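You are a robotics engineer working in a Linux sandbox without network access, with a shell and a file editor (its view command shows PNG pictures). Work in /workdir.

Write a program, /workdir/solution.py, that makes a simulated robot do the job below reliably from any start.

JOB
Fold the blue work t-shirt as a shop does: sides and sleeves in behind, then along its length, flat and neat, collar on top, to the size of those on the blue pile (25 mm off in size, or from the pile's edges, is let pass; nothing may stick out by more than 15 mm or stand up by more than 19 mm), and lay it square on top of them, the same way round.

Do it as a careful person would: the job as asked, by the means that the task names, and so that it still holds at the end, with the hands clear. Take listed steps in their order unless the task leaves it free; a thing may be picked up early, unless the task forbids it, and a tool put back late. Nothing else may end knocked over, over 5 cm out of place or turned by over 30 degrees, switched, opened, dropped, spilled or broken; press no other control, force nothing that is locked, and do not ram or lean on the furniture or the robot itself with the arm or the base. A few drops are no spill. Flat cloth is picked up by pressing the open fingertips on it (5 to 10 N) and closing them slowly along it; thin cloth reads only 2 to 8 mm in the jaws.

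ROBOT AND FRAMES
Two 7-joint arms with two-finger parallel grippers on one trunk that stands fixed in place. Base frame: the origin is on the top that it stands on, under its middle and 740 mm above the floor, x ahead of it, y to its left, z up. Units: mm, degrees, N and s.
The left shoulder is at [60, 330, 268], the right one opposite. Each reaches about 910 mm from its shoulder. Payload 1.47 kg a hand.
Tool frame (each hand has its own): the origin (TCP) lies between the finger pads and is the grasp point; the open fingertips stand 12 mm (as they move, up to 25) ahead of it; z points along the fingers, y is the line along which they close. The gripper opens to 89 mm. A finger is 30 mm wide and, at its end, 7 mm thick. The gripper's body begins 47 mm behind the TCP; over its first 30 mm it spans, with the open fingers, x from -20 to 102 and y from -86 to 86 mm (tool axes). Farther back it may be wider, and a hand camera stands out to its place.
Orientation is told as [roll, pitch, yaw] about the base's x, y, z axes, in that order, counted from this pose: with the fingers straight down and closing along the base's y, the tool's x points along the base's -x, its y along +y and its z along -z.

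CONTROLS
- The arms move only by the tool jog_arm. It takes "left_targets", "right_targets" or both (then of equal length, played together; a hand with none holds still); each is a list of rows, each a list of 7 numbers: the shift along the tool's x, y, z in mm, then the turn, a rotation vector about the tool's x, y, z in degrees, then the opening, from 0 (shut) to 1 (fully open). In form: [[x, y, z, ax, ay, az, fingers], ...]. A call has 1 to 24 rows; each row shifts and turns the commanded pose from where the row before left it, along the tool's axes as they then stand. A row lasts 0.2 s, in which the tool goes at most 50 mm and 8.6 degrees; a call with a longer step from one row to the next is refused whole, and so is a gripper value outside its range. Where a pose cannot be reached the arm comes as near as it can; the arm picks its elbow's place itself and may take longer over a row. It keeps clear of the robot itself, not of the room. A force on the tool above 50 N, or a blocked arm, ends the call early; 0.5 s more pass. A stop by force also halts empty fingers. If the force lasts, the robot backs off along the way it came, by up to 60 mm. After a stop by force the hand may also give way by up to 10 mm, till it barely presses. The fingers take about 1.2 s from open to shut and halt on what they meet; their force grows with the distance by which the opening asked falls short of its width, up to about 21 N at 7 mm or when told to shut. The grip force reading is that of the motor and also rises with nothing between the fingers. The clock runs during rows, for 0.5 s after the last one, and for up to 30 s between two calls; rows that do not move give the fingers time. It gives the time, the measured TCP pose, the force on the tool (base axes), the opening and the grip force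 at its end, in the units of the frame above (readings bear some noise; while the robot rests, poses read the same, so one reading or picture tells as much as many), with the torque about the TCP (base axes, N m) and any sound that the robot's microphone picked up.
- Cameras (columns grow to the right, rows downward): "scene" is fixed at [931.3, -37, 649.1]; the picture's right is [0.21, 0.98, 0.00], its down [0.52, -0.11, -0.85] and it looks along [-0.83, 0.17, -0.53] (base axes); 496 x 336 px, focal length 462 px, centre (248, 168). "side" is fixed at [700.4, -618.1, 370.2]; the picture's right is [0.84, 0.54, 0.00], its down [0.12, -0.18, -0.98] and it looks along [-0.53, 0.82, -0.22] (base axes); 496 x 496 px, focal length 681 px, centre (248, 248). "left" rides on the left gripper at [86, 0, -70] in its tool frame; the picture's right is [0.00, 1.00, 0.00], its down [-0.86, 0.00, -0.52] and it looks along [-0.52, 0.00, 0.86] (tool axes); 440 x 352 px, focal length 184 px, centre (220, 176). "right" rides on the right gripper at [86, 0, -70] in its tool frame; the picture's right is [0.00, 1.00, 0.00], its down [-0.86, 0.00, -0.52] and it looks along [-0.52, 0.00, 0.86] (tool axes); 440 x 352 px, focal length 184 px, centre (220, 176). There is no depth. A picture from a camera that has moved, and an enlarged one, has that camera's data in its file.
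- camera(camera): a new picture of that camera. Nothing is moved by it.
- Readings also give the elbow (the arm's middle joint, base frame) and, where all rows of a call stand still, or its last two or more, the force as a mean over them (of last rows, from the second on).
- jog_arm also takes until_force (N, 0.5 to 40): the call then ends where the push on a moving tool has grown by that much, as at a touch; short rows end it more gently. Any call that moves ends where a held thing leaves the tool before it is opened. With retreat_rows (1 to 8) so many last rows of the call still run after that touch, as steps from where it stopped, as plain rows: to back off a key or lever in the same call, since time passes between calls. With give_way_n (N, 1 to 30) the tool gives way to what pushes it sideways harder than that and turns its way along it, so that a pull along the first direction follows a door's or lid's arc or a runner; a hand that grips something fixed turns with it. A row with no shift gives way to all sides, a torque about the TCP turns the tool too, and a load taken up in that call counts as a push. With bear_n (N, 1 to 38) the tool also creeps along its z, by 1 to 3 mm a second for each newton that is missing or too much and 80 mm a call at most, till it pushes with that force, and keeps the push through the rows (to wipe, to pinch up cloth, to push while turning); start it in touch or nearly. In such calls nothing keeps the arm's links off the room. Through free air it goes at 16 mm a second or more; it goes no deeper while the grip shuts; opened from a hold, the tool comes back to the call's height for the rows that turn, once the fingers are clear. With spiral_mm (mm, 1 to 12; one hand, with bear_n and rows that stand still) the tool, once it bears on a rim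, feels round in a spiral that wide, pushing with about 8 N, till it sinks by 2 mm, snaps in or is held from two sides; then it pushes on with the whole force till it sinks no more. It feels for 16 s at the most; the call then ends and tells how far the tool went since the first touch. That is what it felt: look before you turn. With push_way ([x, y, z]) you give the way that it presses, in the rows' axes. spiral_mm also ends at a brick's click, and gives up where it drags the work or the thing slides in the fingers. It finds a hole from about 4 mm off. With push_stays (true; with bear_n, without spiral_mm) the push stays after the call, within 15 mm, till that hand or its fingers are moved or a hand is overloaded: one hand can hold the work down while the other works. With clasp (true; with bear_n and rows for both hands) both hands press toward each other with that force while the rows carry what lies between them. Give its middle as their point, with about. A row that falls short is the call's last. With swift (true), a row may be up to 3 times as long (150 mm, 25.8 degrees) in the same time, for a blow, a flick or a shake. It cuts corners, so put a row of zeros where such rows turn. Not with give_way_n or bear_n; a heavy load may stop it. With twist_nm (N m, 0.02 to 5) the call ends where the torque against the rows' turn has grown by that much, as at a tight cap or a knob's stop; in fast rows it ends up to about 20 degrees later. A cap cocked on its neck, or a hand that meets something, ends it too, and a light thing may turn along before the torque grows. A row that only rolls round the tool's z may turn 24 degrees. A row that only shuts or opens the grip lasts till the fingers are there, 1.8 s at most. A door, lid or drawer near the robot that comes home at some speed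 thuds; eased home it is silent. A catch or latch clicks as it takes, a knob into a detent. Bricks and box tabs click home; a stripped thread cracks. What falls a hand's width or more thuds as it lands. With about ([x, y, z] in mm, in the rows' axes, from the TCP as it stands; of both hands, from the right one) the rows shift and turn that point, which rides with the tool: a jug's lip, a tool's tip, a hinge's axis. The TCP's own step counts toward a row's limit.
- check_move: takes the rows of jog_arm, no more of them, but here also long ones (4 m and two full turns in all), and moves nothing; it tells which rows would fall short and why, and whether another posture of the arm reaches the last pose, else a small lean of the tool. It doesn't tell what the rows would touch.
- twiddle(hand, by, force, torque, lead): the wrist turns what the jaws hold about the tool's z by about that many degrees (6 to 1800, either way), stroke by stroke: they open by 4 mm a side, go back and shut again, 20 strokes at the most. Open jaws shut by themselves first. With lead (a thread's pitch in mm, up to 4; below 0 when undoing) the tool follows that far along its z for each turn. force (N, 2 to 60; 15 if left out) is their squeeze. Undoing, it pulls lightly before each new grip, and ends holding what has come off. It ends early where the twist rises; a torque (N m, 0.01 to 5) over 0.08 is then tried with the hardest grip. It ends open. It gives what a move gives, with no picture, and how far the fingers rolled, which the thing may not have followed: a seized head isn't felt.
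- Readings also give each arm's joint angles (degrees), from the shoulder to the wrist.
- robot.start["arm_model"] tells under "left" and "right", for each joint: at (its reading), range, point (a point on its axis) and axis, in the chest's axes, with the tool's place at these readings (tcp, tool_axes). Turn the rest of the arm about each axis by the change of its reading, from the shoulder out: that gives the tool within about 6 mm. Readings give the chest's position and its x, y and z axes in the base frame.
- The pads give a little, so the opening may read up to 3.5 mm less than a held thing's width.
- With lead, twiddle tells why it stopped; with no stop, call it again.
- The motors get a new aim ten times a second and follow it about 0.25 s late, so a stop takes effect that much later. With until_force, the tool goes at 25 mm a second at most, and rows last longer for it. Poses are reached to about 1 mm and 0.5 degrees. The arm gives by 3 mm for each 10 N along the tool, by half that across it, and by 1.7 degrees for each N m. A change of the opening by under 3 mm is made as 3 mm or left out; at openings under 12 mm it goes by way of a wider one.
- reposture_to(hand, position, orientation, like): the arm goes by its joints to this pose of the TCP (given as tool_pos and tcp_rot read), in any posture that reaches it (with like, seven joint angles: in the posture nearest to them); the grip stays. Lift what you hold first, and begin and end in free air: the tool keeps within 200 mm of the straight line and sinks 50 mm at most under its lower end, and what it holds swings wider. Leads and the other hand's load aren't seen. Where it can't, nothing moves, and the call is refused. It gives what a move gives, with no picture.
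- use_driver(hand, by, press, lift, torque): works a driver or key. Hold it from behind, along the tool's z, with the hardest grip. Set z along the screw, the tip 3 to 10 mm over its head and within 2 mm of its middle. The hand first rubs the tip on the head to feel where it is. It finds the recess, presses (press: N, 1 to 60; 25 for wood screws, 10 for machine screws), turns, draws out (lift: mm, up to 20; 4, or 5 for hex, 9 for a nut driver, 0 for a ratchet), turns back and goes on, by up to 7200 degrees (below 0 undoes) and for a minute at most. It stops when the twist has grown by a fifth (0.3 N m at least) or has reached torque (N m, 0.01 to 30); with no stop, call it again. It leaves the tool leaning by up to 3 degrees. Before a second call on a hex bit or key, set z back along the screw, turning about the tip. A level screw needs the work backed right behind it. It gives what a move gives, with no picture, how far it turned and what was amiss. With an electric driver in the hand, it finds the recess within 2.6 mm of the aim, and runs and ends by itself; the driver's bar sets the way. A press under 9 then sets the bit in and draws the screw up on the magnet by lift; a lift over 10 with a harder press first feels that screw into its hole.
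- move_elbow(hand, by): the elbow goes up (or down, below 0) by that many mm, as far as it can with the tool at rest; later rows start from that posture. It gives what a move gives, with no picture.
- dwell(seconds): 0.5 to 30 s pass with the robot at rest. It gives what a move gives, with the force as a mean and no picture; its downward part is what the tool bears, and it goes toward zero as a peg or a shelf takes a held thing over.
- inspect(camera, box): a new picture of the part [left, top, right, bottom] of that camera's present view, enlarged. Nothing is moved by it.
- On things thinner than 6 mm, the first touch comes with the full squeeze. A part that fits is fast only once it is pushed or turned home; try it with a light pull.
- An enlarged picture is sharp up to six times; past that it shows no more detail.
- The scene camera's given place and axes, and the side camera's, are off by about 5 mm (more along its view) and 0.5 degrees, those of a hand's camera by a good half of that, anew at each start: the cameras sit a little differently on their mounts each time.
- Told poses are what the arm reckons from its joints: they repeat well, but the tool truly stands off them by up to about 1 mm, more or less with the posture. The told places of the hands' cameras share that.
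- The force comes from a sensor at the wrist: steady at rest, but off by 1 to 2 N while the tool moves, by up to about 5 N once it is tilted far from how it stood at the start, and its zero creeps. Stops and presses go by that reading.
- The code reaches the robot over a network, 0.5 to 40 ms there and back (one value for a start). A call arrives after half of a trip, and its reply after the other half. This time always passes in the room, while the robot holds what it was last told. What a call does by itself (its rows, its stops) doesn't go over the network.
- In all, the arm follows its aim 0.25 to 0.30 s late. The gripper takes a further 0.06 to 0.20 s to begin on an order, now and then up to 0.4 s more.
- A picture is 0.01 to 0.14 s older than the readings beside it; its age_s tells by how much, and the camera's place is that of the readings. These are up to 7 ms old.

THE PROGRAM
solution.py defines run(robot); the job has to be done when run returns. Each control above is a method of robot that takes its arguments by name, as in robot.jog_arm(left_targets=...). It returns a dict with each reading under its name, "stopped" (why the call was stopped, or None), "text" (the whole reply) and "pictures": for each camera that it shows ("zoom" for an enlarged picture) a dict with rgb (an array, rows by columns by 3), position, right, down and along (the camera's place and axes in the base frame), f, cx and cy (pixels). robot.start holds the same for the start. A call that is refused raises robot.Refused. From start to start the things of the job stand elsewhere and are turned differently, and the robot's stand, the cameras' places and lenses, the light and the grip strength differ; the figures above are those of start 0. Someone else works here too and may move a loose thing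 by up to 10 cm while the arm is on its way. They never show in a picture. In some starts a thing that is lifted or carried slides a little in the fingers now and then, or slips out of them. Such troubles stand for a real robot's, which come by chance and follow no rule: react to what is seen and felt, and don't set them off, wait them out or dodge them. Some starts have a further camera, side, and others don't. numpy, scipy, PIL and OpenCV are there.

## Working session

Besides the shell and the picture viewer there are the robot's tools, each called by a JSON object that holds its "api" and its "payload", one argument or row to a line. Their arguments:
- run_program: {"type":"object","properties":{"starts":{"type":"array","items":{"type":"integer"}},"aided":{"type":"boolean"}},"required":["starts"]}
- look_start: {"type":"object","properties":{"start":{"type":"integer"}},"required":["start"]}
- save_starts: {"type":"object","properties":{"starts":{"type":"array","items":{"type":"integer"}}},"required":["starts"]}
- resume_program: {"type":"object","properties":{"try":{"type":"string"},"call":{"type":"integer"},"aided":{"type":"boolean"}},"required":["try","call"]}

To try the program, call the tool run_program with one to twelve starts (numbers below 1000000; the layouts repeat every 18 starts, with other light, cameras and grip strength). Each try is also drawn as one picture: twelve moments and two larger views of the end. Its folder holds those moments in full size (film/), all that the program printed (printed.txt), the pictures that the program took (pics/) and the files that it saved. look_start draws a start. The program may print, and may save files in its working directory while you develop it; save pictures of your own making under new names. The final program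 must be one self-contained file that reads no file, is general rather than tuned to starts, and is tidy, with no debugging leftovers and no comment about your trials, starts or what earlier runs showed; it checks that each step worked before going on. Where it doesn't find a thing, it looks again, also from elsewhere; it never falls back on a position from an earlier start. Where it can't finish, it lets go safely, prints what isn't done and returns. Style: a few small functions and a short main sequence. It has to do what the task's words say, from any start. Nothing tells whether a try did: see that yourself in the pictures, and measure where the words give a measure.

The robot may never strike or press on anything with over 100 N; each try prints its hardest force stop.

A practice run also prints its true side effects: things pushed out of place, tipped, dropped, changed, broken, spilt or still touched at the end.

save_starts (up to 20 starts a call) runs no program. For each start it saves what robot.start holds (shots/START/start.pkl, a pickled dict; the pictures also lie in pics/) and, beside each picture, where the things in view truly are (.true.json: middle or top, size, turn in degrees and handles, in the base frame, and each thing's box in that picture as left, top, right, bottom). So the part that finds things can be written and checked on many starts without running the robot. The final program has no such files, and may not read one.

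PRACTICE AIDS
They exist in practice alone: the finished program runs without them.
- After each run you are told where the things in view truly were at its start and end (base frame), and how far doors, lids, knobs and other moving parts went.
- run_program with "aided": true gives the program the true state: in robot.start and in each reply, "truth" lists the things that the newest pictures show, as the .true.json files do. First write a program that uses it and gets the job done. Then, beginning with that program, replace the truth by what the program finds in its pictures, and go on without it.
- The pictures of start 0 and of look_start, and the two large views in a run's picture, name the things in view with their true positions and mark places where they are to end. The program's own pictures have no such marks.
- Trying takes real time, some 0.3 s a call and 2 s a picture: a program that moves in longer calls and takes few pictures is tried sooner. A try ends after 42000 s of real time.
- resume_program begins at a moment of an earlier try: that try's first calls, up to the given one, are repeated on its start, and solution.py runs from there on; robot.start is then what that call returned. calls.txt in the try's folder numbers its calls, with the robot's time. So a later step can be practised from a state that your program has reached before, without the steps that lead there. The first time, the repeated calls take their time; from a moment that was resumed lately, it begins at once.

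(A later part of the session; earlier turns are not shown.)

```bash
cd /workdir/dev; cat src/main.py
```

```text
"""Folds the blue t-shirt as a shop does and lays it on the blue pile.

The shirt is drawn flat over the bench's front edge, face up. Each side is lifted along its fold line and laid
down on its own sleeve. The strip is then lifted across its middle and draped onto the pile, collar on top.
All places are in bench coordinates: u along the bench, v toward the wall, z up from its top.
"""
import cv2
import numpy as np
from scipy import ndimage, stats
from scipy.spatial.transform import Rotation

HANDS = ('left', 'right')
BENCH = Rotation.from_euler('z', 45, degrees=True).as_matrix()   # the bench's axes in the base frame
DOWN = np.diag([-1., 1., -1.])
BASE = {'left': np.array([276., 191.]), 'right': np.array([-191., -276.])}
PLACES = np.dstack(np.meshgrid(np.arange(-200., 1060, 2), np.arange(-354., 260, 2)))   # the top, every 2 mm
CAMERA = np.array([86., 0., -70.])   # a hand's camera in its tool frame
TIP = 25          # how far the shut fingertips stand ahead of the TCP
PILE_TOP = 39
AXIS = 15         # the way that the shirt points while its sides are folded
V = dict(rise=0, tip=6, tension=24, narrower=16, near=58, far=46, extra=12, kink=10, twist=0, tilt=4, longer=-2,
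         bias=4, top=332, step=48, nudge=40, hang=5)


class Trouble(Exception):
    """A step did not work."""


# ---------------------------------------------------------------- geometry

def unit(degrees):
    return np.array([np.cos(np.radians(degrees)), np.sin(np.radians(degrees))])


def heading(way):
    return np.degrees(np.arctan2(way[1], way[0]))


def wrap(degrees):
    return (degrees + 180) % 360 - 180


def facing(yaw, lean=(0, 0)):
    """Tool axes: fingers down with the camera toward yaw, then leant by so many degrees toward u and v."""
    tilt = Rotation.from_rotvec([lean[1], -lean[0], 0], degrees=True)
    return (tilt * Rotation.from_euler('z', yaw + 180, degrees=True)).as_matrix() @ DOWN


def tips_at(place, height, axes, opening=None):
    """The pose that has the fingertips at a place and height."""
    return np.array([*place, height], float) - TIP * axes[:, 2], axes, opening


def overreach(hand, pose):
    """By how much a pose lies beyond the stretched arm."""
    fingers = pose[1][:, 2]
    wrist = pose[0] - 269 * fingers - [*BASE[hand], 268]
    along = wrist @ fingers
    return np.hypot(along, np.linalg.norm(wrist - along * fingers) - 76) - 625


def back_lean(places, way):
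    """The lean against `way` that keeps the right wrist off its own shoulder, with the fingertips at these places."""
    for lean in range(6, 26):
        wrists = np.array(places) + (269 + TIP) * np.sin(np.radians(lean)) * unit(way)
        if np.linalg.norm(wrists - BASE['right'], axis=-1).min() > 215:
            break
    return -lean * unit(way)


# ---------------------------------------------------------------- the arms

class Chain:
    """One arm's kinematics."""

    def __init__(self, start, hand):
        model, chest = start['arm_model'][hand], np.array(start['chest position'])
        self.at = np.array(model['at'])
        self.points = (model['point'] + chest) @ BENCH
        self.axes = np.array(model['axis']) @ BENCH
        self.tcp = (model['tcp'] + chest) @ BENCH
        self.tool = BENCH.T @ np.array(model['tool_axes']).T

    def forward(self, angles):
        """The tool's position and axes, and each joint's point and axis."""
        turn, shift, points, axes = np.eye(3), np.zeros(3), [], []
        for point, axis, angle in zip(self.points, self.axes, np.radians(angles - self.at)):
            points.append(turn @ point + shift)
            axes.append(turn @ axis)
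            turn = turn @ cv2.Rodrigues(axis * angle)[0]
            shift = points[-1] - turn @ point
        return turn @ self.tcp + shift, turn @ self.tool, np.array(points), np.array(axes)

    def solve(self, position, tool, angles):
        """Joint angles for a pose, with the third joint left as given."""
        angles, free = np.array(angles, float), np.arange(7) != 2
        for _ in range(80):
            at, turn, points, axes = self.forward(angles)
            error = np.r_[(position - at) / 250, cv2.Rodrigues(tool @ turn.T)[0].ravel()]
            jacobian = np.vstack([np.cross(axes, at - points).T / 250, axes.T]) * free
            change = np.degrees(jacobian.T @ np.linalg.solve(jacobian @ jacobian.T + 0.002 * np.eye(6), error))
            angles += change / max(1, np.abs(change).max() / 15)
            if np.abs(change).max() < 0.05:
                break
        return angles


class Arms:
    """The robot's controls in bench coordinates. A pose is (position, axes, opening); None keeps a part."""

    def __init__(self, robot):
        self.robot = robot
        self.state = robot.start
        self.opening = {hand: 1. for hand in HANDS}
        self.chain = {hand: Chain(robot.start, hand) for hand in HANDS}

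    def call(self, control, **arguments):
        reply = getattr(self.robot, control)(**arguments)
        if 'left_tool_pos' in reply:
            self.state = reply
        return reply

    def pose(self, hand):
        turn = Rotation.from_euler('xyz', self.state[hand + '_tcp_rot'], degrees=True).as_matrix()
        return BENCH.T @ self.state[hand + '_tool_pos'], BENCH.T @ turn @ DOWN, self.opening[hand]

    def tips(self, hand):
        position, axes, _ = self.pose(hand)
        return position + TIP * axes[:, 2]

    def holds(self, hand, thickness=1.5):
        return self.opening[hand] == 0 and self.state[hand + '_gripper_width'] > thickness

    def rows(self, rows, **options):
        """Plays rows for one hand or both."""
        for first in range(0, len(next(iter(rows.values()))), 24):
            part = {hand: np.array(r[first:first + 24], float).tolist() for hand, r in rows.items()}
            reply = self.call('jog_arm', **{hand + '_targets': r for hand, r in part.items()}, **options)
            self.opening.update({hand: r[-1][6] for hand, r in part.items()})
            if reply['stopped']:
                raise Trouble(reply['stopped'])

    def move(self, step=48, **ways):
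        """Takes the hands through their lists of poses together, in straight lines."""
        now = {hand: self.pose(hand) for hand in ways}
        rows = {hand: [] for hand in ways}
        for goals in zip(*ways.values()):
            legs, count = {}, 1
            for hand, goal in zip(ways, goals):
                goal = [old if new is None else new for old, new in zip(now[hand], goal)]
                turn = Rotation.from_matrix(now[hand][1].T @ goal[1]).as_rotvec(degrees=True)
                legs[hand] = now[hand], goal[0] - now[hand][0], turn, goal[2]
                count = max(count, np.linalg.norm(legs[hand][1]) / step, np.linalg.norm(turn) / 8.4)
                now[hand] = goal
            count = int(np.ceil(count))
            for hand, ((_, axes, opening), shift, turn, final) in legs.items():
                for k in range(count):
                    axes_k = axes @ Rotation.from_rotvec(turn * k / count, degrees=True).as_matrix()
                    rows[hand].append([*(axes_k.T @ shift / count), *(turn / count),
                                       np.interp(k + 1, [0, count], [opening, final])])
        self.rows(rows)

    def set_fingers(self, hands, opening):
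        self.rows({hand: [[0, 0, 0, 0, 0, 0, opening]] for hand in hands})

    def reposture(self, hand, pose, swivel=0):
        """Goes to a pose by the joints, ending with the elbow up and the wrist unwound."""
        position, axes = pose[:2]
        bearing = heading(position[:2] - BASE[hand])
        side = -1 if hand == 'left' else 1
        roll = wrap(bearing - heading(axes[:, 1]) - 90)
        guess = [side * (bearing + 45) - swivel, 0, swivel, 110, 0, 60, side * roll]
        try:
            reply = self.call('reposture_to', hand=hand, position=(BENCH @ position).tolist(),
                              orientation=Rotation.from_matrix(BENCH @ axes @ DOWN).as_euler('xyz', degrees=True).tolist(),
                              like=self.chain[hand].solve(position, axes, guess).tolist())
        except self.robot.Refused:
            return self.move(**{hand: [(position, axes, None)]})
        if reply['stopped']:
            raise Trouble(reply['stopped'])

    def top_view(self, hand, level):
        """The colour that a hand's camera sees at each of PLACES, for what lies at that level; black out of view."""
        picture = self.call('camera', camera=hand)['pictures'][hand]
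        rays = np.dstack([PLACES, np.full(PLACES.shape[:2], level)]) @ BENCH.T - picture['position']
        scale = picture['f'] / np.maximum(rays @ picture['along'], 1)
        column = picture['cx'] - 0.5 + scale * (rays @ picture['right'])
        row = picture['cy'] - 0.5 + scale * (rays @ picture['down'])
        above_fingers = picture['rgb'][:int(picture['cy']) + 32].astype(np.float32) + 1
        return cv2.remap(above_fingers, column.astype(np.float32), row.astype(np.float32), cv2.INTER_LINEAR)

    def look(self, hand, place, height, level):
        """A top view from right above a place."""
        yaw = {'left': -75, 'right': 100}[hand]
        axes = facing(yaw, 31 * unit(yaw))
        self.reposture(hand, (np.array([*place, height]) - axes @ CAMERA, axes))
        return self.top_view(hand, level)


# ---------------------------------------------------------------- seeing

def is_blue(colours):
    red, blue = colours[..., 0], colours[..., 2]
    return blue - red > 0.16 * (blue + red + 40)


def largest(mask):
    """The largest patch of a mask, with its holes filled."""
    labels, _ = ndimage.label(ndimage.binary_opening(mask, iterations=2))
    return ndimage.binary_fill_holes(labels == 1 + np.argmax(np.bincount(labels.ravel(), minlength=2)[1:]))


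class Shape:
    """A patch seen from above, measured from an origin: along `way`, toward its collar, and across, to the left."""

    def __init__(self, mask, origin=None, way=0):
        self.mask, self.points, self.origin, self.way = mask, PLACES[mask], origin, way

    def at(self, along, across):
        return self.origin + along * unit(self.way) + across * unit(self.way + 90)

    def local(self, places):
        return (places - self.origin) @ unit(self.way), (places - self.origin) @ unit(self.way + 90)

    @staticmethod
    def outermost(sign, values, others, lanes):
        found = [(sign * values[np.abs(others - lane) < 3]).max(initial=-np.inf) for lane in np.ravel(lanes)]
        if not np.isfinite(found).all():
            raise Trouble('the cloth does not have the outline that it should')
        return sign * np.reshape(found, np.shape(lanes))

    def end(self, sign, across):
        """How far along it the collar end (1) or the other end (-1) lies."""
        return self.outermost(sign, *self.local(self.points), across)

    def side(self, sign, along):
        """How far across it the left (1) or the right (-1) edge lies."""
        return self.outermost(sign, *self.local(self.points)[::-1], along)

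    def align(self, signs, first, last):
        """Turns `way` to run with a stretch of one edge or both."""
        along = np.linspace(first, last, 25)
        self.way += np.mean([heading([1, stats.siegelslopes(self.side(sign, along), along)[0]]) for sign in signs])


class Pile(Shape):
    """The pile, measured from its middle. Once its size is known, the far side and the folded end place it."""

    def __init__(self, colours, known):
        super().__init__(largest(is_blue(colours) & (PLACES[..., 0] > 440)), way=90)
        if len(self.points) < 15000:
            raise Trouble('the pile is not in view')
        self.origin = self.points[self.points[:, 0] > self.points[:, 0].max() - 260].mean(0)
        for _ in range(2):
            self.align([-1], -90, 70)
        if not known:
            self.align([-1, 1], -120, 80)
        lanes = np.linspace(-120, 80, 21)
        far = np.median(self.side(-1, lanes))
        fold = np.median(self.end(-1, far + np.arange(40, 200, 10)))
        collar = self.end(1, far + np.arange(20, 200, 4))
        self.width = known.width if known else np.median(self.side(1, lanes)) - far
        self.length = known.length if known else collar.max() - fold
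        self.origin = self.at(fold + self.length / 2, far + self.width / 2)
        self.budget = known.budget if known else V['nudge']
        if not (240 < self.width < 310 and 310 < self.length < 390 and abs(collar.max() - fold - self.length) < 20):
            raise Trouble('the pile is not in view')
        if collar[0] > collar.max() - 8:
            raise Trouble("the pile's collars do not face the wall")

    def covers(self, places, margin):
        along, across = self.local(places)
        return (np.abs(along) < self.length / 2 + 30) & (across < self.width / 2 + margin) & (across > -self.width)


def find_print(colours, mask):
    """The middle of the lettering on the chest and the way across it, if all of it shows."""
    letters = ndimage.binary_erosion(mask, iterations=6) & ~is_blue(colours)
    points = PLACES[largest(ndimage.binary_dilation(letters, iterations=6)) & letters]
    if len(points) > 40:
        across = heading(np.linalg.eigh(np.cov(points.T))[1][:, 1]) % 180
        first, last = np.percentile(points @ unit(across), [1, 99])
        if 120 < last - first < 200:
            return points.mean(0) + ((first + last) / 2 - points.mean(0) @ unit(across)) * unit(across), across - 90
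    return None, 0


def find_pile(arms, known=None):
    for place in ((770, 60), (720, 0), (810, 110)):
        try:
            return Pile(arms.look('left', place, 500, PILE_TOP - 4), known)
        except Trouble as trouble:
            reason = trouble
    raise reason


def find_shirt(arms, pile):
    """The shirt on the bench; where its chest lies open, measured from the lettering there."""
    for shift in ((0, 0), (50, 25), (-30, -25)):
        collar_end = arms.look('left', np.add((560, 80), shift), 440, 6)
        hem_end = arms.look('right', np.add((200, -295), shift), 440, 6)
        colours = np.where(PLACES[..., :1] > 310, collar_end, hem_end)
        mask = largest(is_blue(colours) & ~pile.covers(PLACES, 8))
        if mask.sum() > 15000:
            shirt = Shape(mask, *find_print(colours, mask))
            if shirt.origin is not None:
                shirt.align([1], -380, -160)
                shirt.align([1], -420, -160)
            return shirt
    raise Trouble('the shirt is not in view')


def heap_corners(heap):
    """Where to pinch the sleeve, farthest from the heap's point, and the hem corner beside it; and the heap's way."""
    hull = cv2.convexHull(heap.points.astype(np.float32))[:, 0]
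    chords = np.linalg.norm(hull[:, None] - hull, axis=2)
    ends = hull[list(np.unravel_index(chords.argmax(), chords.shape))]
    sleeve, point = sorted(ends, key=lambda end: np.linalg.norm(end - heap.points.mean(0)))
    way = heading(point - sleeve)
    beside = heap.points[(heap.points - sleeve) @ unit(way - 90) > 70]
    if not (480 < chords.max() < 620 and abs(way) < 50 and len(beside)):
        raise Trouble('no sleeve and hem corner lie free')
    hem = beside[np.argmax(beside @ unit(way - 135))]

    def inside(corner, radius):
        return heap.points[np.linalg.norm(heap.points - corner, axis=1) < radius].mean(0)
    return inside(sleeve, 60) + V['tip'] * unit(way + 90), inside(hem, 42) + 3 * unit(way + 90), way


# ---------------------------------------------------------------- handling cloth

def approach(arms, spots, shirt, pile, swivels):
    """Brings the hands over their spots, given as (place, axes), and makes sure that the shirt still lies as seen."""
    for hand, (place, axes) in spots.items():
        arms.reposture(hand, tips_at(place, 120, axes), swivels[hand])
    for hand, (place, _) in spots.items():
        colours = arms.top_view(hand, 6)
        near = (np.linalg.norm(PLACES - place, axis=-1) < 90) & (colours.min(-1) >= 1) & ~pile.covers(PLACES, 20)
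        if np.mean(is_blue(colours)[near] != shirt.mask[near]) > 0.2:
            raise Trouble('the shirt has been moved')


def pinch(arms, spots, opening=0.4, force=7, thickness=1.5):
    """Presses the open fingertips on the cloth and closes them along it."""
    arms.move(step=30, **{hand: [tips_at(place, 60, axes, opening), tips_at(place, 7, axes)]
                          for hand, (place, axes) in spots.items()})
    closing = [[0, 0, 0, 0, 0, 0, now] for now in np.linspace(opening, 0, round(opening * 10))]
    arms.rows({hand: closing for hand in spots}, bear_n=force)
    return all(arms.holds(hand, thickness) for hand in spots)


def carry(arms, stations, step=48):
    """Takes the cloth through stations, each a pose for either hand."""
    arms.move(step, **{hand: [station[hand] for station in stations] for hand in HANDS})
    if not all(arms.holds(hand) for hand in HANDS):
        raise Trouble('the cloth slipped out of the fingers')


def release(arms, away=(0, 0)):
    """Opens the fingers a little and draws them off the cloth."""
    arms.set_fingers(HANDS, 0.3)
    drawn = {hand: arms.pose(hand)[0] - 35 * arms.pose(hand)[1][:, 2] for hand in HANDS}
    arms.move(**{hand: [(drawn[hand], None, None), (drawn[hand] + [*away, 60], None, None)] for hand in HANDS})


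def abreast(right, way, span, height, left_axes, right_axes, rise=0):
    """A station with the right fingertips at a place and the left ones a span from there."""
    return {'left': tips_at(right + span * unit(way), height + rise, left_axes),
            'right': tips_at(right, height, right_axes)}


# ---------------------------------------------------------------- spreading it and folding the sides

def setback(pile):
    """The shift along the shirt that keeps its collar clear of the pile."""
    _, gaps = pile.local(np.array([[625, -240], [575, 50]]))
    return -np.clip(pile.width / 2 + 5 - gaps.min(), 15, 60) * unit(AXIS - 3)


def spread(arms, heap, pile):
    """Hangs the shirt by a sleeve and a hem corner beyond the bench's edge and draws it in flat."""
    sleeve, hem, way = heap_corners(heap)
    crowded = np.clip(230 - np.linalg.norm(sleeve - BASE['right']), 0, 90) / 4
    spot = {'left': (sleeve, facing(way - 21, -crowded * unit(way - 21)))}
    arms.reposture('right', tips_at((80, -480), 275, facing(0)))
    approach(arms, spot, heap, pile, {'left': 20})
    if not pinch(arms, spot):
        raise Trouble('the sleeve was not caught')
    arms.move(left=[tips_at(sleeve + 20, 100, facing(way - 36, -crowded * unit(way - 21))),
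                    tips_at((max(sleeve[0], 0) + 200, min(sleeve[1] + 40, -110)), 200, facing(-75, (0, 10)))])
    arms.move(right=[tips_at(hem + (-40, -60), 140, facing(way + 44), 0.4)])
    if not any(pinch(arms, {'right': (hem + deeper * unit(way + 20), facing(way + 44))}) for deeper in (0, 10, 20)):
        raise Trouble('the hem corner was not caught')

    back, span, rise = setback(pile), 535, V['rise']
    lean = back / 5

    def station(right, way, span, height, left_yaw, right_yaw, out=0, rise=0):
        inward = back_lean([right + back], 0)
        return abreast(right + back, way, span, height, facing(left_yaw, (0, -out)),
                       facing(right_yaw, inward - (0, out)), rise)
    carry(arms, [{'left': tips_at((400, -240), 355, facing(-77, (0, -15))),
                  'right': tips_at((80, -320), 275, facing(15, (0, -15)))},
                 station((40, -445), 0, span - 110, 430, -70, -20, 35)])
    arms.reposture('left', station((40, -445), 0, span, 430, -66, -20, 35)['left'], 30)
    carry(arms, [station((25, -400), 3, span, 175, -62, -25, 15), station((0, -280), 11, span, 65, -52, 0, 0, rise),
                 station((-30, -170), 16, span, 35, -35, 10, 0, rise),
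                 abreast((-72, -64) + back, 18, span - 10, 12, facing(-15, (-14, 0) + lean), facing(0, (-5, 0) + lean))])
    release(arms, (20, -10))


def fold_side(arms, shirt, pile, sign, lines, end=None):
    """Lifts a side along its fold line, so that it hangs down, and lays the line down with the side beneath.

    `lines` tells how far across the fold line lies at the hem and at the shoulder; it ends up where it was, or
    with its hem end at `end`.
    """
    hem = shirt.at(shirt.end(-1, lines[0] - 15 * sign) + 20, lines[0])
    shoulder = shirt.at(shirt.end(1, lines[1]) - 20, lines[1])
    span, start_way = np.linalg.norm(shoulder - hem), heading(shoulder - hem)
    end, way = (hem, start_way) if end is None else (end, AXIS)
    ahead, inward = unit(way), unit(way - 90 * sign)
    path = [hem + 10 * ahead + 40 * inward, end + 15 * ahead + 228 * inward, end + 6 * ahead + 42 * inward, end]
    lean = back_lean(np.linspace(path[1], end, 12), way)
    spots = {'right': (hem, facing(start_way, back_lean([hem], start_way))), 'left': (shoulder, facing(start_way))}
    approach(arms, spots, shirt, pile, {'left': 25, 'right': 0})
    if not pinch(arms, spots):
        raise Trouble('the side was not caught')
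    taut = span + V['tension']
    by_wall = sign > 0
    laying = facing(way, 20 * inward - by_wall * 7 * ahead), facing(way - by_wall * 7, 20 * inward + lean + by_wall * 4 * ahead)
    carry(arms, [abreast(path[0], start_way, (span + taut) / 2, 60, facing(start_way), facing(start_way, lean)),
                 abreast(path[1], way, taut, 245, facing(way), facing(way, lean)),
                 abreast(path[2], way, taut, 25, *laying), abreast(path[3], way, span, 5, *laying)])
    release(arms)


def fold_wall_side(arms, shirt, pile):
    half = (pile.width - V['narrower']) / 2
    fold_side(arms, shirt, pile, 1, (half - 4, half - 4), np.array([-78, -64]) + setback(pile))


def fold_front_side(arms, shirt, pile):
    shirt.align([1], -420, 0)
    edge = np.median(shirt.side(1, np.linspace(-400, 0, 21)))
    line = edge - (pile.width - V['narrower'])
    fold_side(arms, shirt, pile, -1, (line + 2, line))


# ---------------------------------------------------------------- folding it along its length, onto the pile

def astride(right, height, way, span, leans, tilt=0, kink=0):
    """A station with the fold line running from the right fingertips, tilted up; the hands lean along it."""
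    line = Rotation.from_euler('ZY', [way, -tilt], degrees=True).as_matrix()
    left = np.array([*right, height]) + span * line[:, 0]
    swung = Rotation.from_euler('z', kink, degrees=True).as_matrix()
    return {'left': tips_at(left[:2], left[2], line @ facing(0, (leans[0], 0))),
            'right': tips_at(right, height, swung @ line @ facing(0, (leans[1], 0)))}


def drape(pile, span, tilt):
    """Stations that unroll the hanging shirt from the pile's collar end to its folded end.

    The tilt keeps the right hand, which is at the end of its reach, farther back than the left.
    """
    end = pile.at(26 - pile.length / 2, (pile.width - V['narrower']) / 2 - V['near'] + V['bias'])
    stations = []
    for height, share, slope, twist in ((V['top'] - span / 2 * unit(tilt)[1], 1, 90, 1), (240, 0.9, 85, 0.7),
                                        (160, 0.7, 80, 0.5), (70, 0.4, 75, 0.5), (0, 0, 90, 0.4)):
        (cos, sin), oblique, back = unit(slope), unit(tilt * share)[1], unit(pile.way + tilt * share)
        line = unit(pile.way - 90) + oblique * (1 - cos) * back
        right = end + height * (1 - cos) * back
        kink = twist * np.clip(heading(right - BASE['right']) - heading(line), -V['kink'], V['kink'])
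        stations.append(astride(right, PILE_TOP + 17 + height * sin, heading(line), span,
                                (15 + twist * V['twist'], 58 + twist * V['extra']), np.degrees(np.arcsin(oblique * sin)), kink))
    return stations


def shortfall(pile, tilt):
    """By how much the right hand falls short at the beginning and at the end of the drape."""
    stations = drape(pile, 150, tilt)
    return overreach('right', stations[0]['right']), overreach('right', stations[-1]['right'])


def nudge_pile(arms, shirt, pile):
    """Pushes the pile a little toward the right arm."""
    first, last = shortfall(pile, V['tilt'])
    along = np.clip(1.2 * (first - last), -110, 110)
    travel = min(pile.budget, max(first, last) + 5) * (1 + (along / 200) ** 2)
    pile.budget = 0
    start, end = pile.at(along, -pile.width / 2 - 45), pile.at(along, -pile.width / 2 - 15 + travel)
    way = pile.way - 90
    leans = [facing(way, lean * unit(heading(start - BASE['left']))) for lean in range(0, 40, 2)]
    axes = next((axes for axes in leans if overreach('left', tips_at(start, 8, axes)) < -5), leans[-1])
    arms.reposture('left', tips_at(start, 130, axes))
    arms.move(step=30, left=[tips_at(start, 8, axes, 0.15)])
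    arms.move(step=10, left=[tips_at(end, 8, axes)])
    arms.move(left=[tips_at(end + 20 * unit(way), 20, axes), tips_at(end + 20 * unit(way), 140, axes)])


def lay_on_pile(arms, shirt, pile):
    """Lifts the strip across its middle, so that both halves hang down, and drapes it onto the pile."""
    shirt.align([-1, 1], -420, 0)
    fold = shirt.end(1, np.arange(-100, 100, 4)).max() - pile.length - V['longer']
    lanes = fold + np.linspace(-30, 30, 7)
    wall, front = np.median(shirt.side(1, lanes)), np.median(shirt.side(-1, lanes))
    span = pile.width - V['narrower'] - V['near'] - V['far']
    across = (wall + front + span + V['far'] - V['near']) / 2
    right, way = shirt.at(fold, across), shirt.way - 90
    spots = {'right': (right, facing(way, 12 * unit(way))), 'left': (right + span * unit(way), facing(way, -20 * unit(way)))}
    approach(arms, spots, shirt, pile, {'left': 25, 'right': 22})
    if not any(pinch(arms, spots, opening, 8, 5.5) for opening in (0.6, 0.7)):
        raise Trouble('not all layers were caught')

    right = right + (right @ unit(way + 180) + 220) * unit(way)
    way += 2
    carry(arms, [astride(right, 9, way, span + 2, (-20, 12))])
    leans = 15, 58
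    right = right + 4 * unit(way)
    for hand, lean in (('right', leans[1]), ('left', leans[0])):
        arms.set_fingers([hand], 0.26)
        arms.move(**{hand: [astride(right, 3 + 15 * unit(lean)[1], way, span - 2, leans)[hand]]})
        arms.set_fingers([hand], 0)

    span += V['hang'] - 2
    tilt = next((tilt for tilt in range(20) if shortfall(pile, tilt)[0] < 0), 20)
    first, *rest = drape(pile, span, tilt)
    carry(arms, [astride(right + (20, 0), 130, way + 8, span, leans), astride(right + (70, 0), 270, way + 28, span, leans),
                 astride((400, -130), 400, -10, span, leans)])
    carry(arms, [astride((520, -20), 405, 0, span, leans), first])
    carry(arms, rest, V['step'])
    arms.set_fingers(HANDS, 0.3)
    back, aside = unit(pile.way + 180), unit(pile.way + 90)
    arms.move(**{hand: [(arms.pose(hand)[0] + [*(25 * back + 6 * aside), 12], None, None),
                        (arms.pose(hand)[0] + [*(35 * back + 30 * aside), 90], None, None)] for hand in HANDS})
    arms.move(right=[tips_at((400, -300), 220, facing(0, (40, 0)))])


# ---------------------------------------------------------------- the job

def next_step(shirt, pile):
    """What is to be done next, going by how the shirt lies."""
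    if shirt.origin is None:
        return spread
    lanes = np.linspace(-420, 40, 24)
    if shirt.side(1, lanes).max() > 190:
        return fold_wall_side
    if shirt.side(-1, lanes).min() < -190:
        return fold_front_side
    if pile.budget and max(shortfall(pile, V['tilt'])) > 0:
        return nudge_pile
    return lay_on_pile


def check_result(arms, pile):
    colours = arms.look('left', pile.at(130, 0), 500, PILE_TOP + 12)
    mask = largest(is_blue(colours) & pile.covers(PLACES, 120))
    along, across = pile.local(PLACES[mask])
    over = [along.max() - pile.length / 2, -along.min() - pile.length / 2, across.max() - pile.width / 2, -across.min() - pile.width / 2]
    print('over', np.round(over), find_print(colours, mask))


def let_go(arms):
    holding = [hand for hand in HANDS if arms.holds(hand)]
    if holding:
        arms.move(**{hand: [tips_at(np.clip(arms.tips(hand)[:2], (-100, -200), (900, 100)), 60, arms.pose(hand)[1])] for hand in holding})
    release(arms)


def run(robot):
    arms, pile, troubles = Arms(robot), None, 0
    for _ in range(9):
        try:
            pile = find_pile(arms, pile)
            shirt = find_shirt(arms, pile)
            step = next_step(shirt, pile)
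            step(arms, shirt, pile)
            if step is lay_on_pile:
                return check_result(arms, pile)
        except Trouble as trouble:
            print(trouble)
            troubles += 1
            let_go(arms)
            if troubles > 1:
                break
    print('Not done')
```

```bash
cd /workdir/dev; cat src/wrap.py; cat mk.sh; cat fake2.py; cat fake.py
```

```text
# ---------------------------------------------------------------- development logging
import time as _time, pickle as _pickle
def UV(p): return (BENCH.T@np.array([*p[:3]] if len(p)>2 else [*p,0],float))
def _work(rep):
    w=[x for x in rep.get('truth') or [] if 'work' in x['name']]
    return w[0] if w else None
_A=Arms
class Arms(_A):
    tag=''
    def __init__(s,robot):
        super().__init__(robot); s.t0=_time.time(); s.n=0; s.real=type(robot).__name__!='Fake'
        s.opening={h:(0. if s.state[h+'_gripper_width']<11 else min(1,s.state[h+'_gripper_width']/88.9)) for h in HANDS}
        globals()['_arms']=s
    def log(s,*a):
        if s.real:
            with open('log.txt','a') as f: print(*a,file=f)
        elif s.robot.verbose: print('   #',*a) if not str(a[0])[:1].isdigit() and 'pic' not in str(a[0]) else None
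    def call(s,control,**kw):
        try: r=super().call(control,**kw)
        except s.robot.Refused as e:
            s.log('REFUSED',control,str(e)[:300]); raise
        s.n+=1
        if control in('camera','inspect'):
            w=_work(r); f=[x for x in r.get('truth') or [] if 'folded' in x['name']]
            s.log('   pic',s.n,kw['camera'],*( [[UV(c).round().astype(int).tolist() for c in w['own_corners']+[w['neck']]],'top',w['top_z']] if w else []),*[f"pile{UV(x['centre']).round().astype(int).tolist()}/{x['yaw']-45:.0f}" for x in f])
        else:
            l=s.state
            s.log(f"{s.n} {s.tag} t{l['time']} r{_time.time()-s.t0:.0f}",*[f"|{h[0]} {s.tips(h).round().astype(int).tolist()} F{UV(l[h+'_wrist_force']).round(1).tolist()} w{l[h+'_gripper_width']} q{np.round(l[h+'_joint angles']).astype(int).tolist()}" for h in HANDS], r.get('stopped') or '', r.get('text','')[r.get('text','').find('short')-80:][:200].replace('\n',' ') if 'short' in r.get('text','') else '')
        return r
def _tagged(name):
    f=globals()[name]
    def g(arms,*a,**k):
        arms.tag=name
        if not arms.real: arms.robot.tag=name; arms.robot.before(name,*a)
        try: r=f(arms,*a,**k)
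        except Trouble as t: arms.log('TROUBLE',name,t); raise
        if not arms.real: arms.robot.after(name,*a)
        if name=='find_pile':
            arms.log('PILE',r.origin.round(1),round(r.way-90,1),round(r.width),round(r.length),'short',np.round(shortfall(r,0)),'back',np.linalg.norm(setback(r)).round())
            if not a or a[0] is None: _vary(arms,r)
        if name=='find_shirt' and r.origin is not None:
            try: L=np.array([-440,-350,-250,-170,-80,0,80]); arms.log('SHIRT',r.origin.round(),round(r.way,1),'wall',r.side(1,L).round(),'front',r.side(-1,L).round(),'ends',r.end(1,[-125,-80,0,80,125]).round(),r.end(-1,[-80,0,80]).round())
            except Trouble as t: arms.log('SHIRT',r.origin,r.way,t)
        return r
    globals()[name]=g
for _n in 'find_pile find_shirt spread fold_wall_side fold_front_side nudge_pile lay_on_pile let_go'.split(): _tagged(_n)
_carry=carry
def carry(arms,stations,step=48):
    _carry(arms,stations,step)
    if arms.real and arms.tag in SNAP:
        for c in ('scene','side'):
            if c in arms.robot.start['pictures']: arms.call('camera',camera=c)
_drape=drape
def drape(pile,span,tilt):
    if span!=150: _arms.log('DRAPE span',round(span),'tilt',tilt,'short',np.round(shortfall(pile,tilt)))
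    return _drape(pile,span,tilt)
_check=check_result
def check_result(arms,pile):
    arms.tag='check'
    if not arms.real: arms.robot.tag='check'
    r=_check(arms,pile)
    if arms.real:
        _pickle.dump((pile.origin,pile.way-90,pile.width,pile.length),open('pile.pkl','wb'))
        arms.call('inspect',camera='left',box=[100,10,340,202])
        for place,yaw,down in ((pile.at(120,300),pile.way-90-15,20),(pile.at(330,-20),pile.way+180,20)):
            axes=facing(yaw,(31+55)*unit(yaw))
            try: arms.reposture('left',(np.array([*place,215])-axes@CAMERA,axes)); arms.call('inspect',camera='left',box=[70,40,370,280])
            except Exception as e: arms.log('view',e)
    return r
_LAY={0:(699,-64,0),1:(771,-83,9),2:(785,-115,2),3:(797,-101,2),4:(713,-97,3),5:(784,-33,-9),6:(794,-86,18),7:(785,-112,-6),8:(783,-107,-1),9:(801,-135,5),10:(776,-104,-9),11:(769,-88,-6),13:(794,-46,-2),14:(776,-94,2),15:(776,-54,1),16:(690,-65,16),17:(769,-37,0)}
def _vary(arms,pile):
    d={k:np.linalg.norm([*(pile.origin-p[:2]),3*(pile.way-90-p[2])]) for k,p in _LAY.items()}; k=min(d,key=d.get)
    if d[k]>12: k=12
    V.update(VAR.get(k,{})); pile.budget=V['nudge']; arms.log('LAYOUT',k,V)
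SNAP=['lay_on_pile']; VAR={}
#!/bin/bash
cd /workdir/dev; cat "$@" > ../solution.py; python3 -m py_compile ../solution.py && wc -l ../solution.py; rm -rf ../__pycache__
"""fake robot with drawn pictures"""
from fake import *
from v import PILES,cv2
import fake
def U(d): return np.array([np.cos(np.radians(d)),np.sin(np.radians(d))])
def put(poly,o,w): return np.array([o+a*U(w)+b*U(w+90) for a,b in poly])
HEAP=[(0,0),(45,88),(110,95),(105,130),(150,140),(175,185),(400,75),(545,10),(535,-20),(300,-105),(155,-125),(118,-112),(140,-75)]
def shirt(l,r):
    def half(h): return [(-485,232),(-105,232),(-100,300),(20,350),(145,138),(170,90),(187,80),(165,30)] if h is None else [(-485,h),(145,h+8),(170,90),(187,80),(165,30)]
    return half(l)+[(a,-b) for a,b in half(r)[::-1]]
PILE=[(-175,137),(125,137),(150,110),(175,75),(160,0),(175,-75),(150,-110),(125,-137),(-175,-137)]
TEXT=[(-8,-80),(8,-80),(8,80),(-8,80)]
class Fake(fake.Fake):
    def __init__(s,n,verbose=True,pile=None):
        super().__init__(n,verbose); u,v,r=pile or PILES.get(n,(780,-40,0)); s.pile=[np.array([u,v],float),r+90]
        t=[x for x in s.start['truth'] if 'work' in x['name']][0]
        ref=np.array([[306,-102],[327,81],[339,0],[133,-120],[102,93],[444,310]],float); cur=np.array([c[:2] for c in t['own_corners']]+[t['neck'][:2],t['corners'][0][:2]])
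        A=ref-ref.mean(0); Bm=cur-cur.mean(0); th=np.arctan2((A[:,0]*Bm[:,1]-A[:,1]*Bm[:,0]).sum(),(A*Bm).sum()); M=np.array([[np.cos(th),-np.sin(th)],[np.sin(th),np.cos(th)]])
        s.cloth=put(HEAP,UV(M@([146,-130]-ref.mean(0))+cur.mean(0)),np.degrees(th)+10.5); s.text=None; s.rel=None
    def jog_arm(s,**kw):
        if s.g['right']==0 and kw.get('right_targets') and kw['right_targets'][0][6]>0:
            s.rel={h:UV((lambda p,R:p+25*R[:,2])(*s.k[h].fk(s.q[h])[:2])) for h in s.k}
        return super().jog_arm(**kw)
    def before(s,name,*a): pass
    def after(s,name,*a):
        if name=='spread': s.w=8; s.o=s.rel['right']+468*U(8)-225*U(98); s.l=s.r=None
        elif name=='fold_wall_side': s.w=15; s.l=128; s.o=s.rel['right']+465*U(15)-126*U(105)
        elif name=='fold_front_side': s.r=-(s.rel['right']-s.o)@U(105)+2
        elif name=='nudge_pile': s.pile[0]=s.pile[0]-[35,0]; return
        else: return
        s.cloth=put(shirt(s.l,s.r),s.o,s.w); s.text=put(TEXT,s.o,s.w)
    def camera(s,camera):
        from lib import project,W
        r=super().camera(camera); p=r['pictures'][camera]
        if camera in s.k:
            U_,V_=np.meshgrid(np.arange(440)+.5,np.arange(352)+.5)
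            from lib import backproject
            im=np.full((352,440,3),150,np.uint8)
            for poly,z,col in ((s.cloth,5,(70,110,170)),(s.text,5,(230,230,230)),(put(PILE,*s.pile),36,(70,110,170))):
                if poly is None: continue
                m=np.zeros((1000,1600),np.uint8); cv2.fillPoly(m,[np.int32(poly+[400,500])],1)
                P=UV(backproject(p,np.dstack([U_,V_]),z)); k=cv2.remap(m,np.float32(P[...,0]+400),np.float32(P[...,1]+500),cv2.INTER_NEAREST)>0
                im[k&((P[...,1]>-362))]=col
            p['rgb']=im
        return r
if __name__=='__main__':
    for n in map(int,sys.argv[2:]):
        G={}; exec(open('/workdir/solution.py').read(),G)
        f=Fake(n,int(sys.argv[1])); print('start',n)
        try: G['run'](f)
        except Exception as e:
            import traceback; traceback.print_exc()
        print(round(f.t),f.worst)
"""kinematic stand-in for the robot"""
import sys; sys.path.insert(0,'/workdir/dev')
from lib import Kin,ori,rpy,Rot,np,pickle,UV
B=Rot.from_euler('z',45,degrees=True).as_matrix()
def segd(a,b,c,d):
    t=np.linspace(0,1,9)[:,None]; P=a+(b-a)*t; e=d-c
    s=np.clip(((P-c)@e)/max(e@e,1e-9),0,1)[:,None]
    return np.linalg.norm(P-(c+e*s),axis=1).min()
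def caps(k,q,g):
    p,R,P,A=k.fk(q); w=28+30*g
    off=P[4]-A[4]*((P[4]-P[3])@A[4])
    base=P[0]*[1,1,0]
    return {'col':(base,P[0],63),'sho':(P[1],P[1]-75*A[1],55),'up':(P[1]+.45*(P[2]-P[1]),P[2],52),'up2':(P[1]-85*A[1],P[1]+.5*(P[2]-P[1])-60*A[1],40),'elb':(P[3],P[3]+75*A[3],48),'f2':(P[4]+60*A[5],P[4]+60*A[5]+110*A[4],35),
      'fore':(off,P[4],48),'wri':(P[4]-25*A[5],P[4]+25*A[5],45),'w2':(P[4],P[6],42),'hand':(P[6],p-80*R[:,2],45),
      'body':(p-55*R[:,2]-w*R[:,1],p-55*R[:,2]+w*R[:,1],25),'cam':(p-75*R[:,2],p-75*R[:,2]+88*R[:,0],24),'fing':(p-30*R[:,2],p+12*R[:,2],16)}
POLE=B@[-14,28,0]
class Fake:
    class Refused(Exception): pass
    def __init__(s,n,verbose=True):
        s.start=pickle.load(open(f'/workdir/shots/{n}/start.pkl','rb')); s.n=n
        s.k={h:Kin(s.start,h) for h in ('left','right')}
        s.q={h:np.array(s.start[h+'_joint angles']) for h in s.k}; s.g={h:1. for h in s.k}
        s.cmd={h:s.k[h].fk(s.q[h])[:2] for h in s.k}; s.t=0; s.verbose=verbose; s.calls=0; s.tag=''; s.worst={}; s.hist=[]
        import json,glob
        T={}
        for f in glob.glob(f'/workdir/shots/{n}/pics/*.true.json'):
            for t in json.load(open(f))['things']: T[(t['name'],tuple(t['centre']))]=t
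        s.start['truth']=list(T.values()); s.reset()
    def reset(s): s.m={'wall':(1e9,''),'back':(1e9,''),'arms':(1e9,''),'self':(1e9,''),'pole':(1e9,''),'lim':(1e9,''),'short':(0,'')}
    def low(s,k,v,t):
        if v<s.m[k][0]: s.m[k]=(v,t)
    def check(s):
        C={h:caps(s.k[h],s.q[h],s.g[h]) for h in s.k}
        s.hist.append((s.tag,{h:s.q[h].copy() for h in s.k},dict(s.g)))
        for n,(a,b,r) in C['left'].items(): s.low('wall',425-max(UV(a)[1],UV(b)[1])-r,n)
        for n,(a,b,r) in C['right'].items(): s.low('back',450+min(UV(a)[0],UV(b)[0])-r,n)
        for n,(a,b,r) in C['left'].items():
            for n2,(c,d,r2) in C['right'].items():
                if np.linalg.norm(a+b-c-d)<900: s.low('arms',segd(a,b,c,d)-r-r2,f'L{n}-R{n2}')
        for h in C:
            for n in ('wri','w2','hand','body','cam','fing'):
                for n2 in ('col','sho','up'):
                    a,b,r=C[h][n]; c,d,r2=C[h][n2]; s.low('self',segd(a,b,c,d)-r-r2,f'{h[0]} {n}-{n2}')
            for n,(a,b,r) in C[h].items():
                s.low('pole',min(segd(a,b,POLE,POLE+[0,0,50])-55,segd(a,b,POLE,POLE+[0,0,900])-20)-r,f'{h[0]} {n}')
            d=np.minimum(s.q[h]-s.k[h].lim[:,0],s.k[h].lim[:,1]-s.q[h]); s.low('lim',d.min(),f'{h[0]} J{d.argmin()+1}')
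    def reply(s,name):
        s.calls+=1; r={'stopped':None,'time':round(s.t,1),'text':'','pictures':{},'truth':s.start['truth']}
        for h in s.k:
            p,R,P,A=s.k[h].fk(s.q[h])
            r.update({h+'_tool_pos':p,h+'_tcp_rot':rpy(R),h+'_gripper_width':max(3.2,s.g[h]*88.9),h+'_wrist_force':[0,0,0],h+'_joint angles':s.q[h].round(1).tolist(),h+'_elbow':P[3],h+'_grasp_force':0})
        if name:
            bad={k:v for k,v in s.m.items() if v[0]<{'wall':30,'back':0,'arms':35,'self':12,'pole':8,'lim':5,'short':-3}[k]}
            for k,v in s.m.items():
                if v[0]<s.worst.get(k,(1e9,))[0]: s.worst[k]=(round(v[0]),v[1],s.tag)
            if s.verbose>1 or (s.verbose and bad):
                print(f'{s.calls:3d} {s.t:5.1f} {s.tag:10s}',*[f"{h[0]}{np.round(B.T@r[h+'_tool_pos']).astype(int).tolist()} q{np.round(s.q[h]).astype(int).tolist()}" for h in s.k],*[f'!{k} {v[0]:.0f} {v[1]}' for k,v in bad.items()])
        s.reset(); return r
    def jog_arm(s,left_targets=None,right_targets=None,**kw):
        T={h:t for h,t in (('left',left_targets),('right',right_targets)) if t}
        n=len(next(iter(T.values()))); assert 1<=n<=24 and all(len(t)==n for t in T.values())
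        f=3 if kw.get('swift') else 1
        for i in range(n):
            for h,t in T.items():
                r=np.array(t[i]); assert np.linalg.norm(r[:3])<=50*f and np.linalg.norm(r[3:6])<=8.6*f and 0<=r[6]<=1,r
                for _ in range(2):
                    p,R=s.cmd[h]; s.cmd[h]=(p+R@r[:3]/2,R)
                    R2=R@Rot.from_rotvec(r[3:6]*(_+1)/2,degrees=True).as_matrix()
                    s.q[h],ok=s.k[h].ik(s.cmd[h][0],R2,s.q[h],25,0)
                s.cmd[h]=(s.cmd[h][0],R2); s.g[h]=r[6]
                s.low('short',-np.linalg.norm(s.k[h].fk(s.q[h])[0]-s.cmd[h][0]),h)
            s.check()
        s.t+=.2*n+.5+(2.3 if 'bear_n' in kw else 0)
        for h in T: s.cmd[h]=s.k[h].fk(s.q[h])[:2]
        return s.reply('jog')
    def reposture_to(s,hand,position,orientation,like):
        s.q[hand],ok=s.k[hand].ik(np.array(position),ori(*orientation),like,200); assert ok
        s.cmd[hand]=s.k[hand].fk(s.q[hand])[:2]; s.t+=2.2; s.check(); return s.reply('rep')
    def move_elbow(s,hand,by):
        k=s.k[hand]; p,R=s.cmd[hand]; q=s.q[hand]; z0=k.fk(q)[2][3][2]; q0=q.copy()
        for it in range(150):
            pc,Rc,P,A=k.fk(q); J=np.vstack([np.cross(A,pc-P).T/250,A.T]); n=np.linalg.svd(J)[2][-1]
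            g=sum(n[i]*np.cross(A[i],P[3]-P[i])[2] for i in range(3))*np.sign(by)
            q2,ok=k.ik(p,R,q+np.sign(g)*n*3,20,0)
            z=k.fk(q2)[2][3][2]
            if not ok or (z-P[3][2])*np.sign(by)<0.6 or abs(z-z0)>abs(by): break
            q=q2; s.q[hand]=q
            if it%4==0: s.check()
        s.check(); s.t+=1+np.abs(q-q0).max()/60; return s.reply('elbow')
    def dwell(s,seconds): s.t+=seconds; return s.reply('')
    def camera(s,camera):
        r=s.reply('')
        if camera in s.k:
            p,R=s.k[camera].fk(s.q[camera])[:2]
            pic={'position':p+R@[86,0,-70],'right':R@[0,1,0],'down':R@[-.857,0,-.516],'along':R@[-.516,0,.857],'f':184,'cx':220,'cy':176,'rgb':np.zeros((352,440,3),np.uint8)}
        else: pic=s.start['pictures'][camera]
        r['pictures']={camera:pic}; return r
    def inspect(s,camera,box):
        r=s.camera(camera); r['pictures']={'zoom':r['pictures'][camera]}; return r
```

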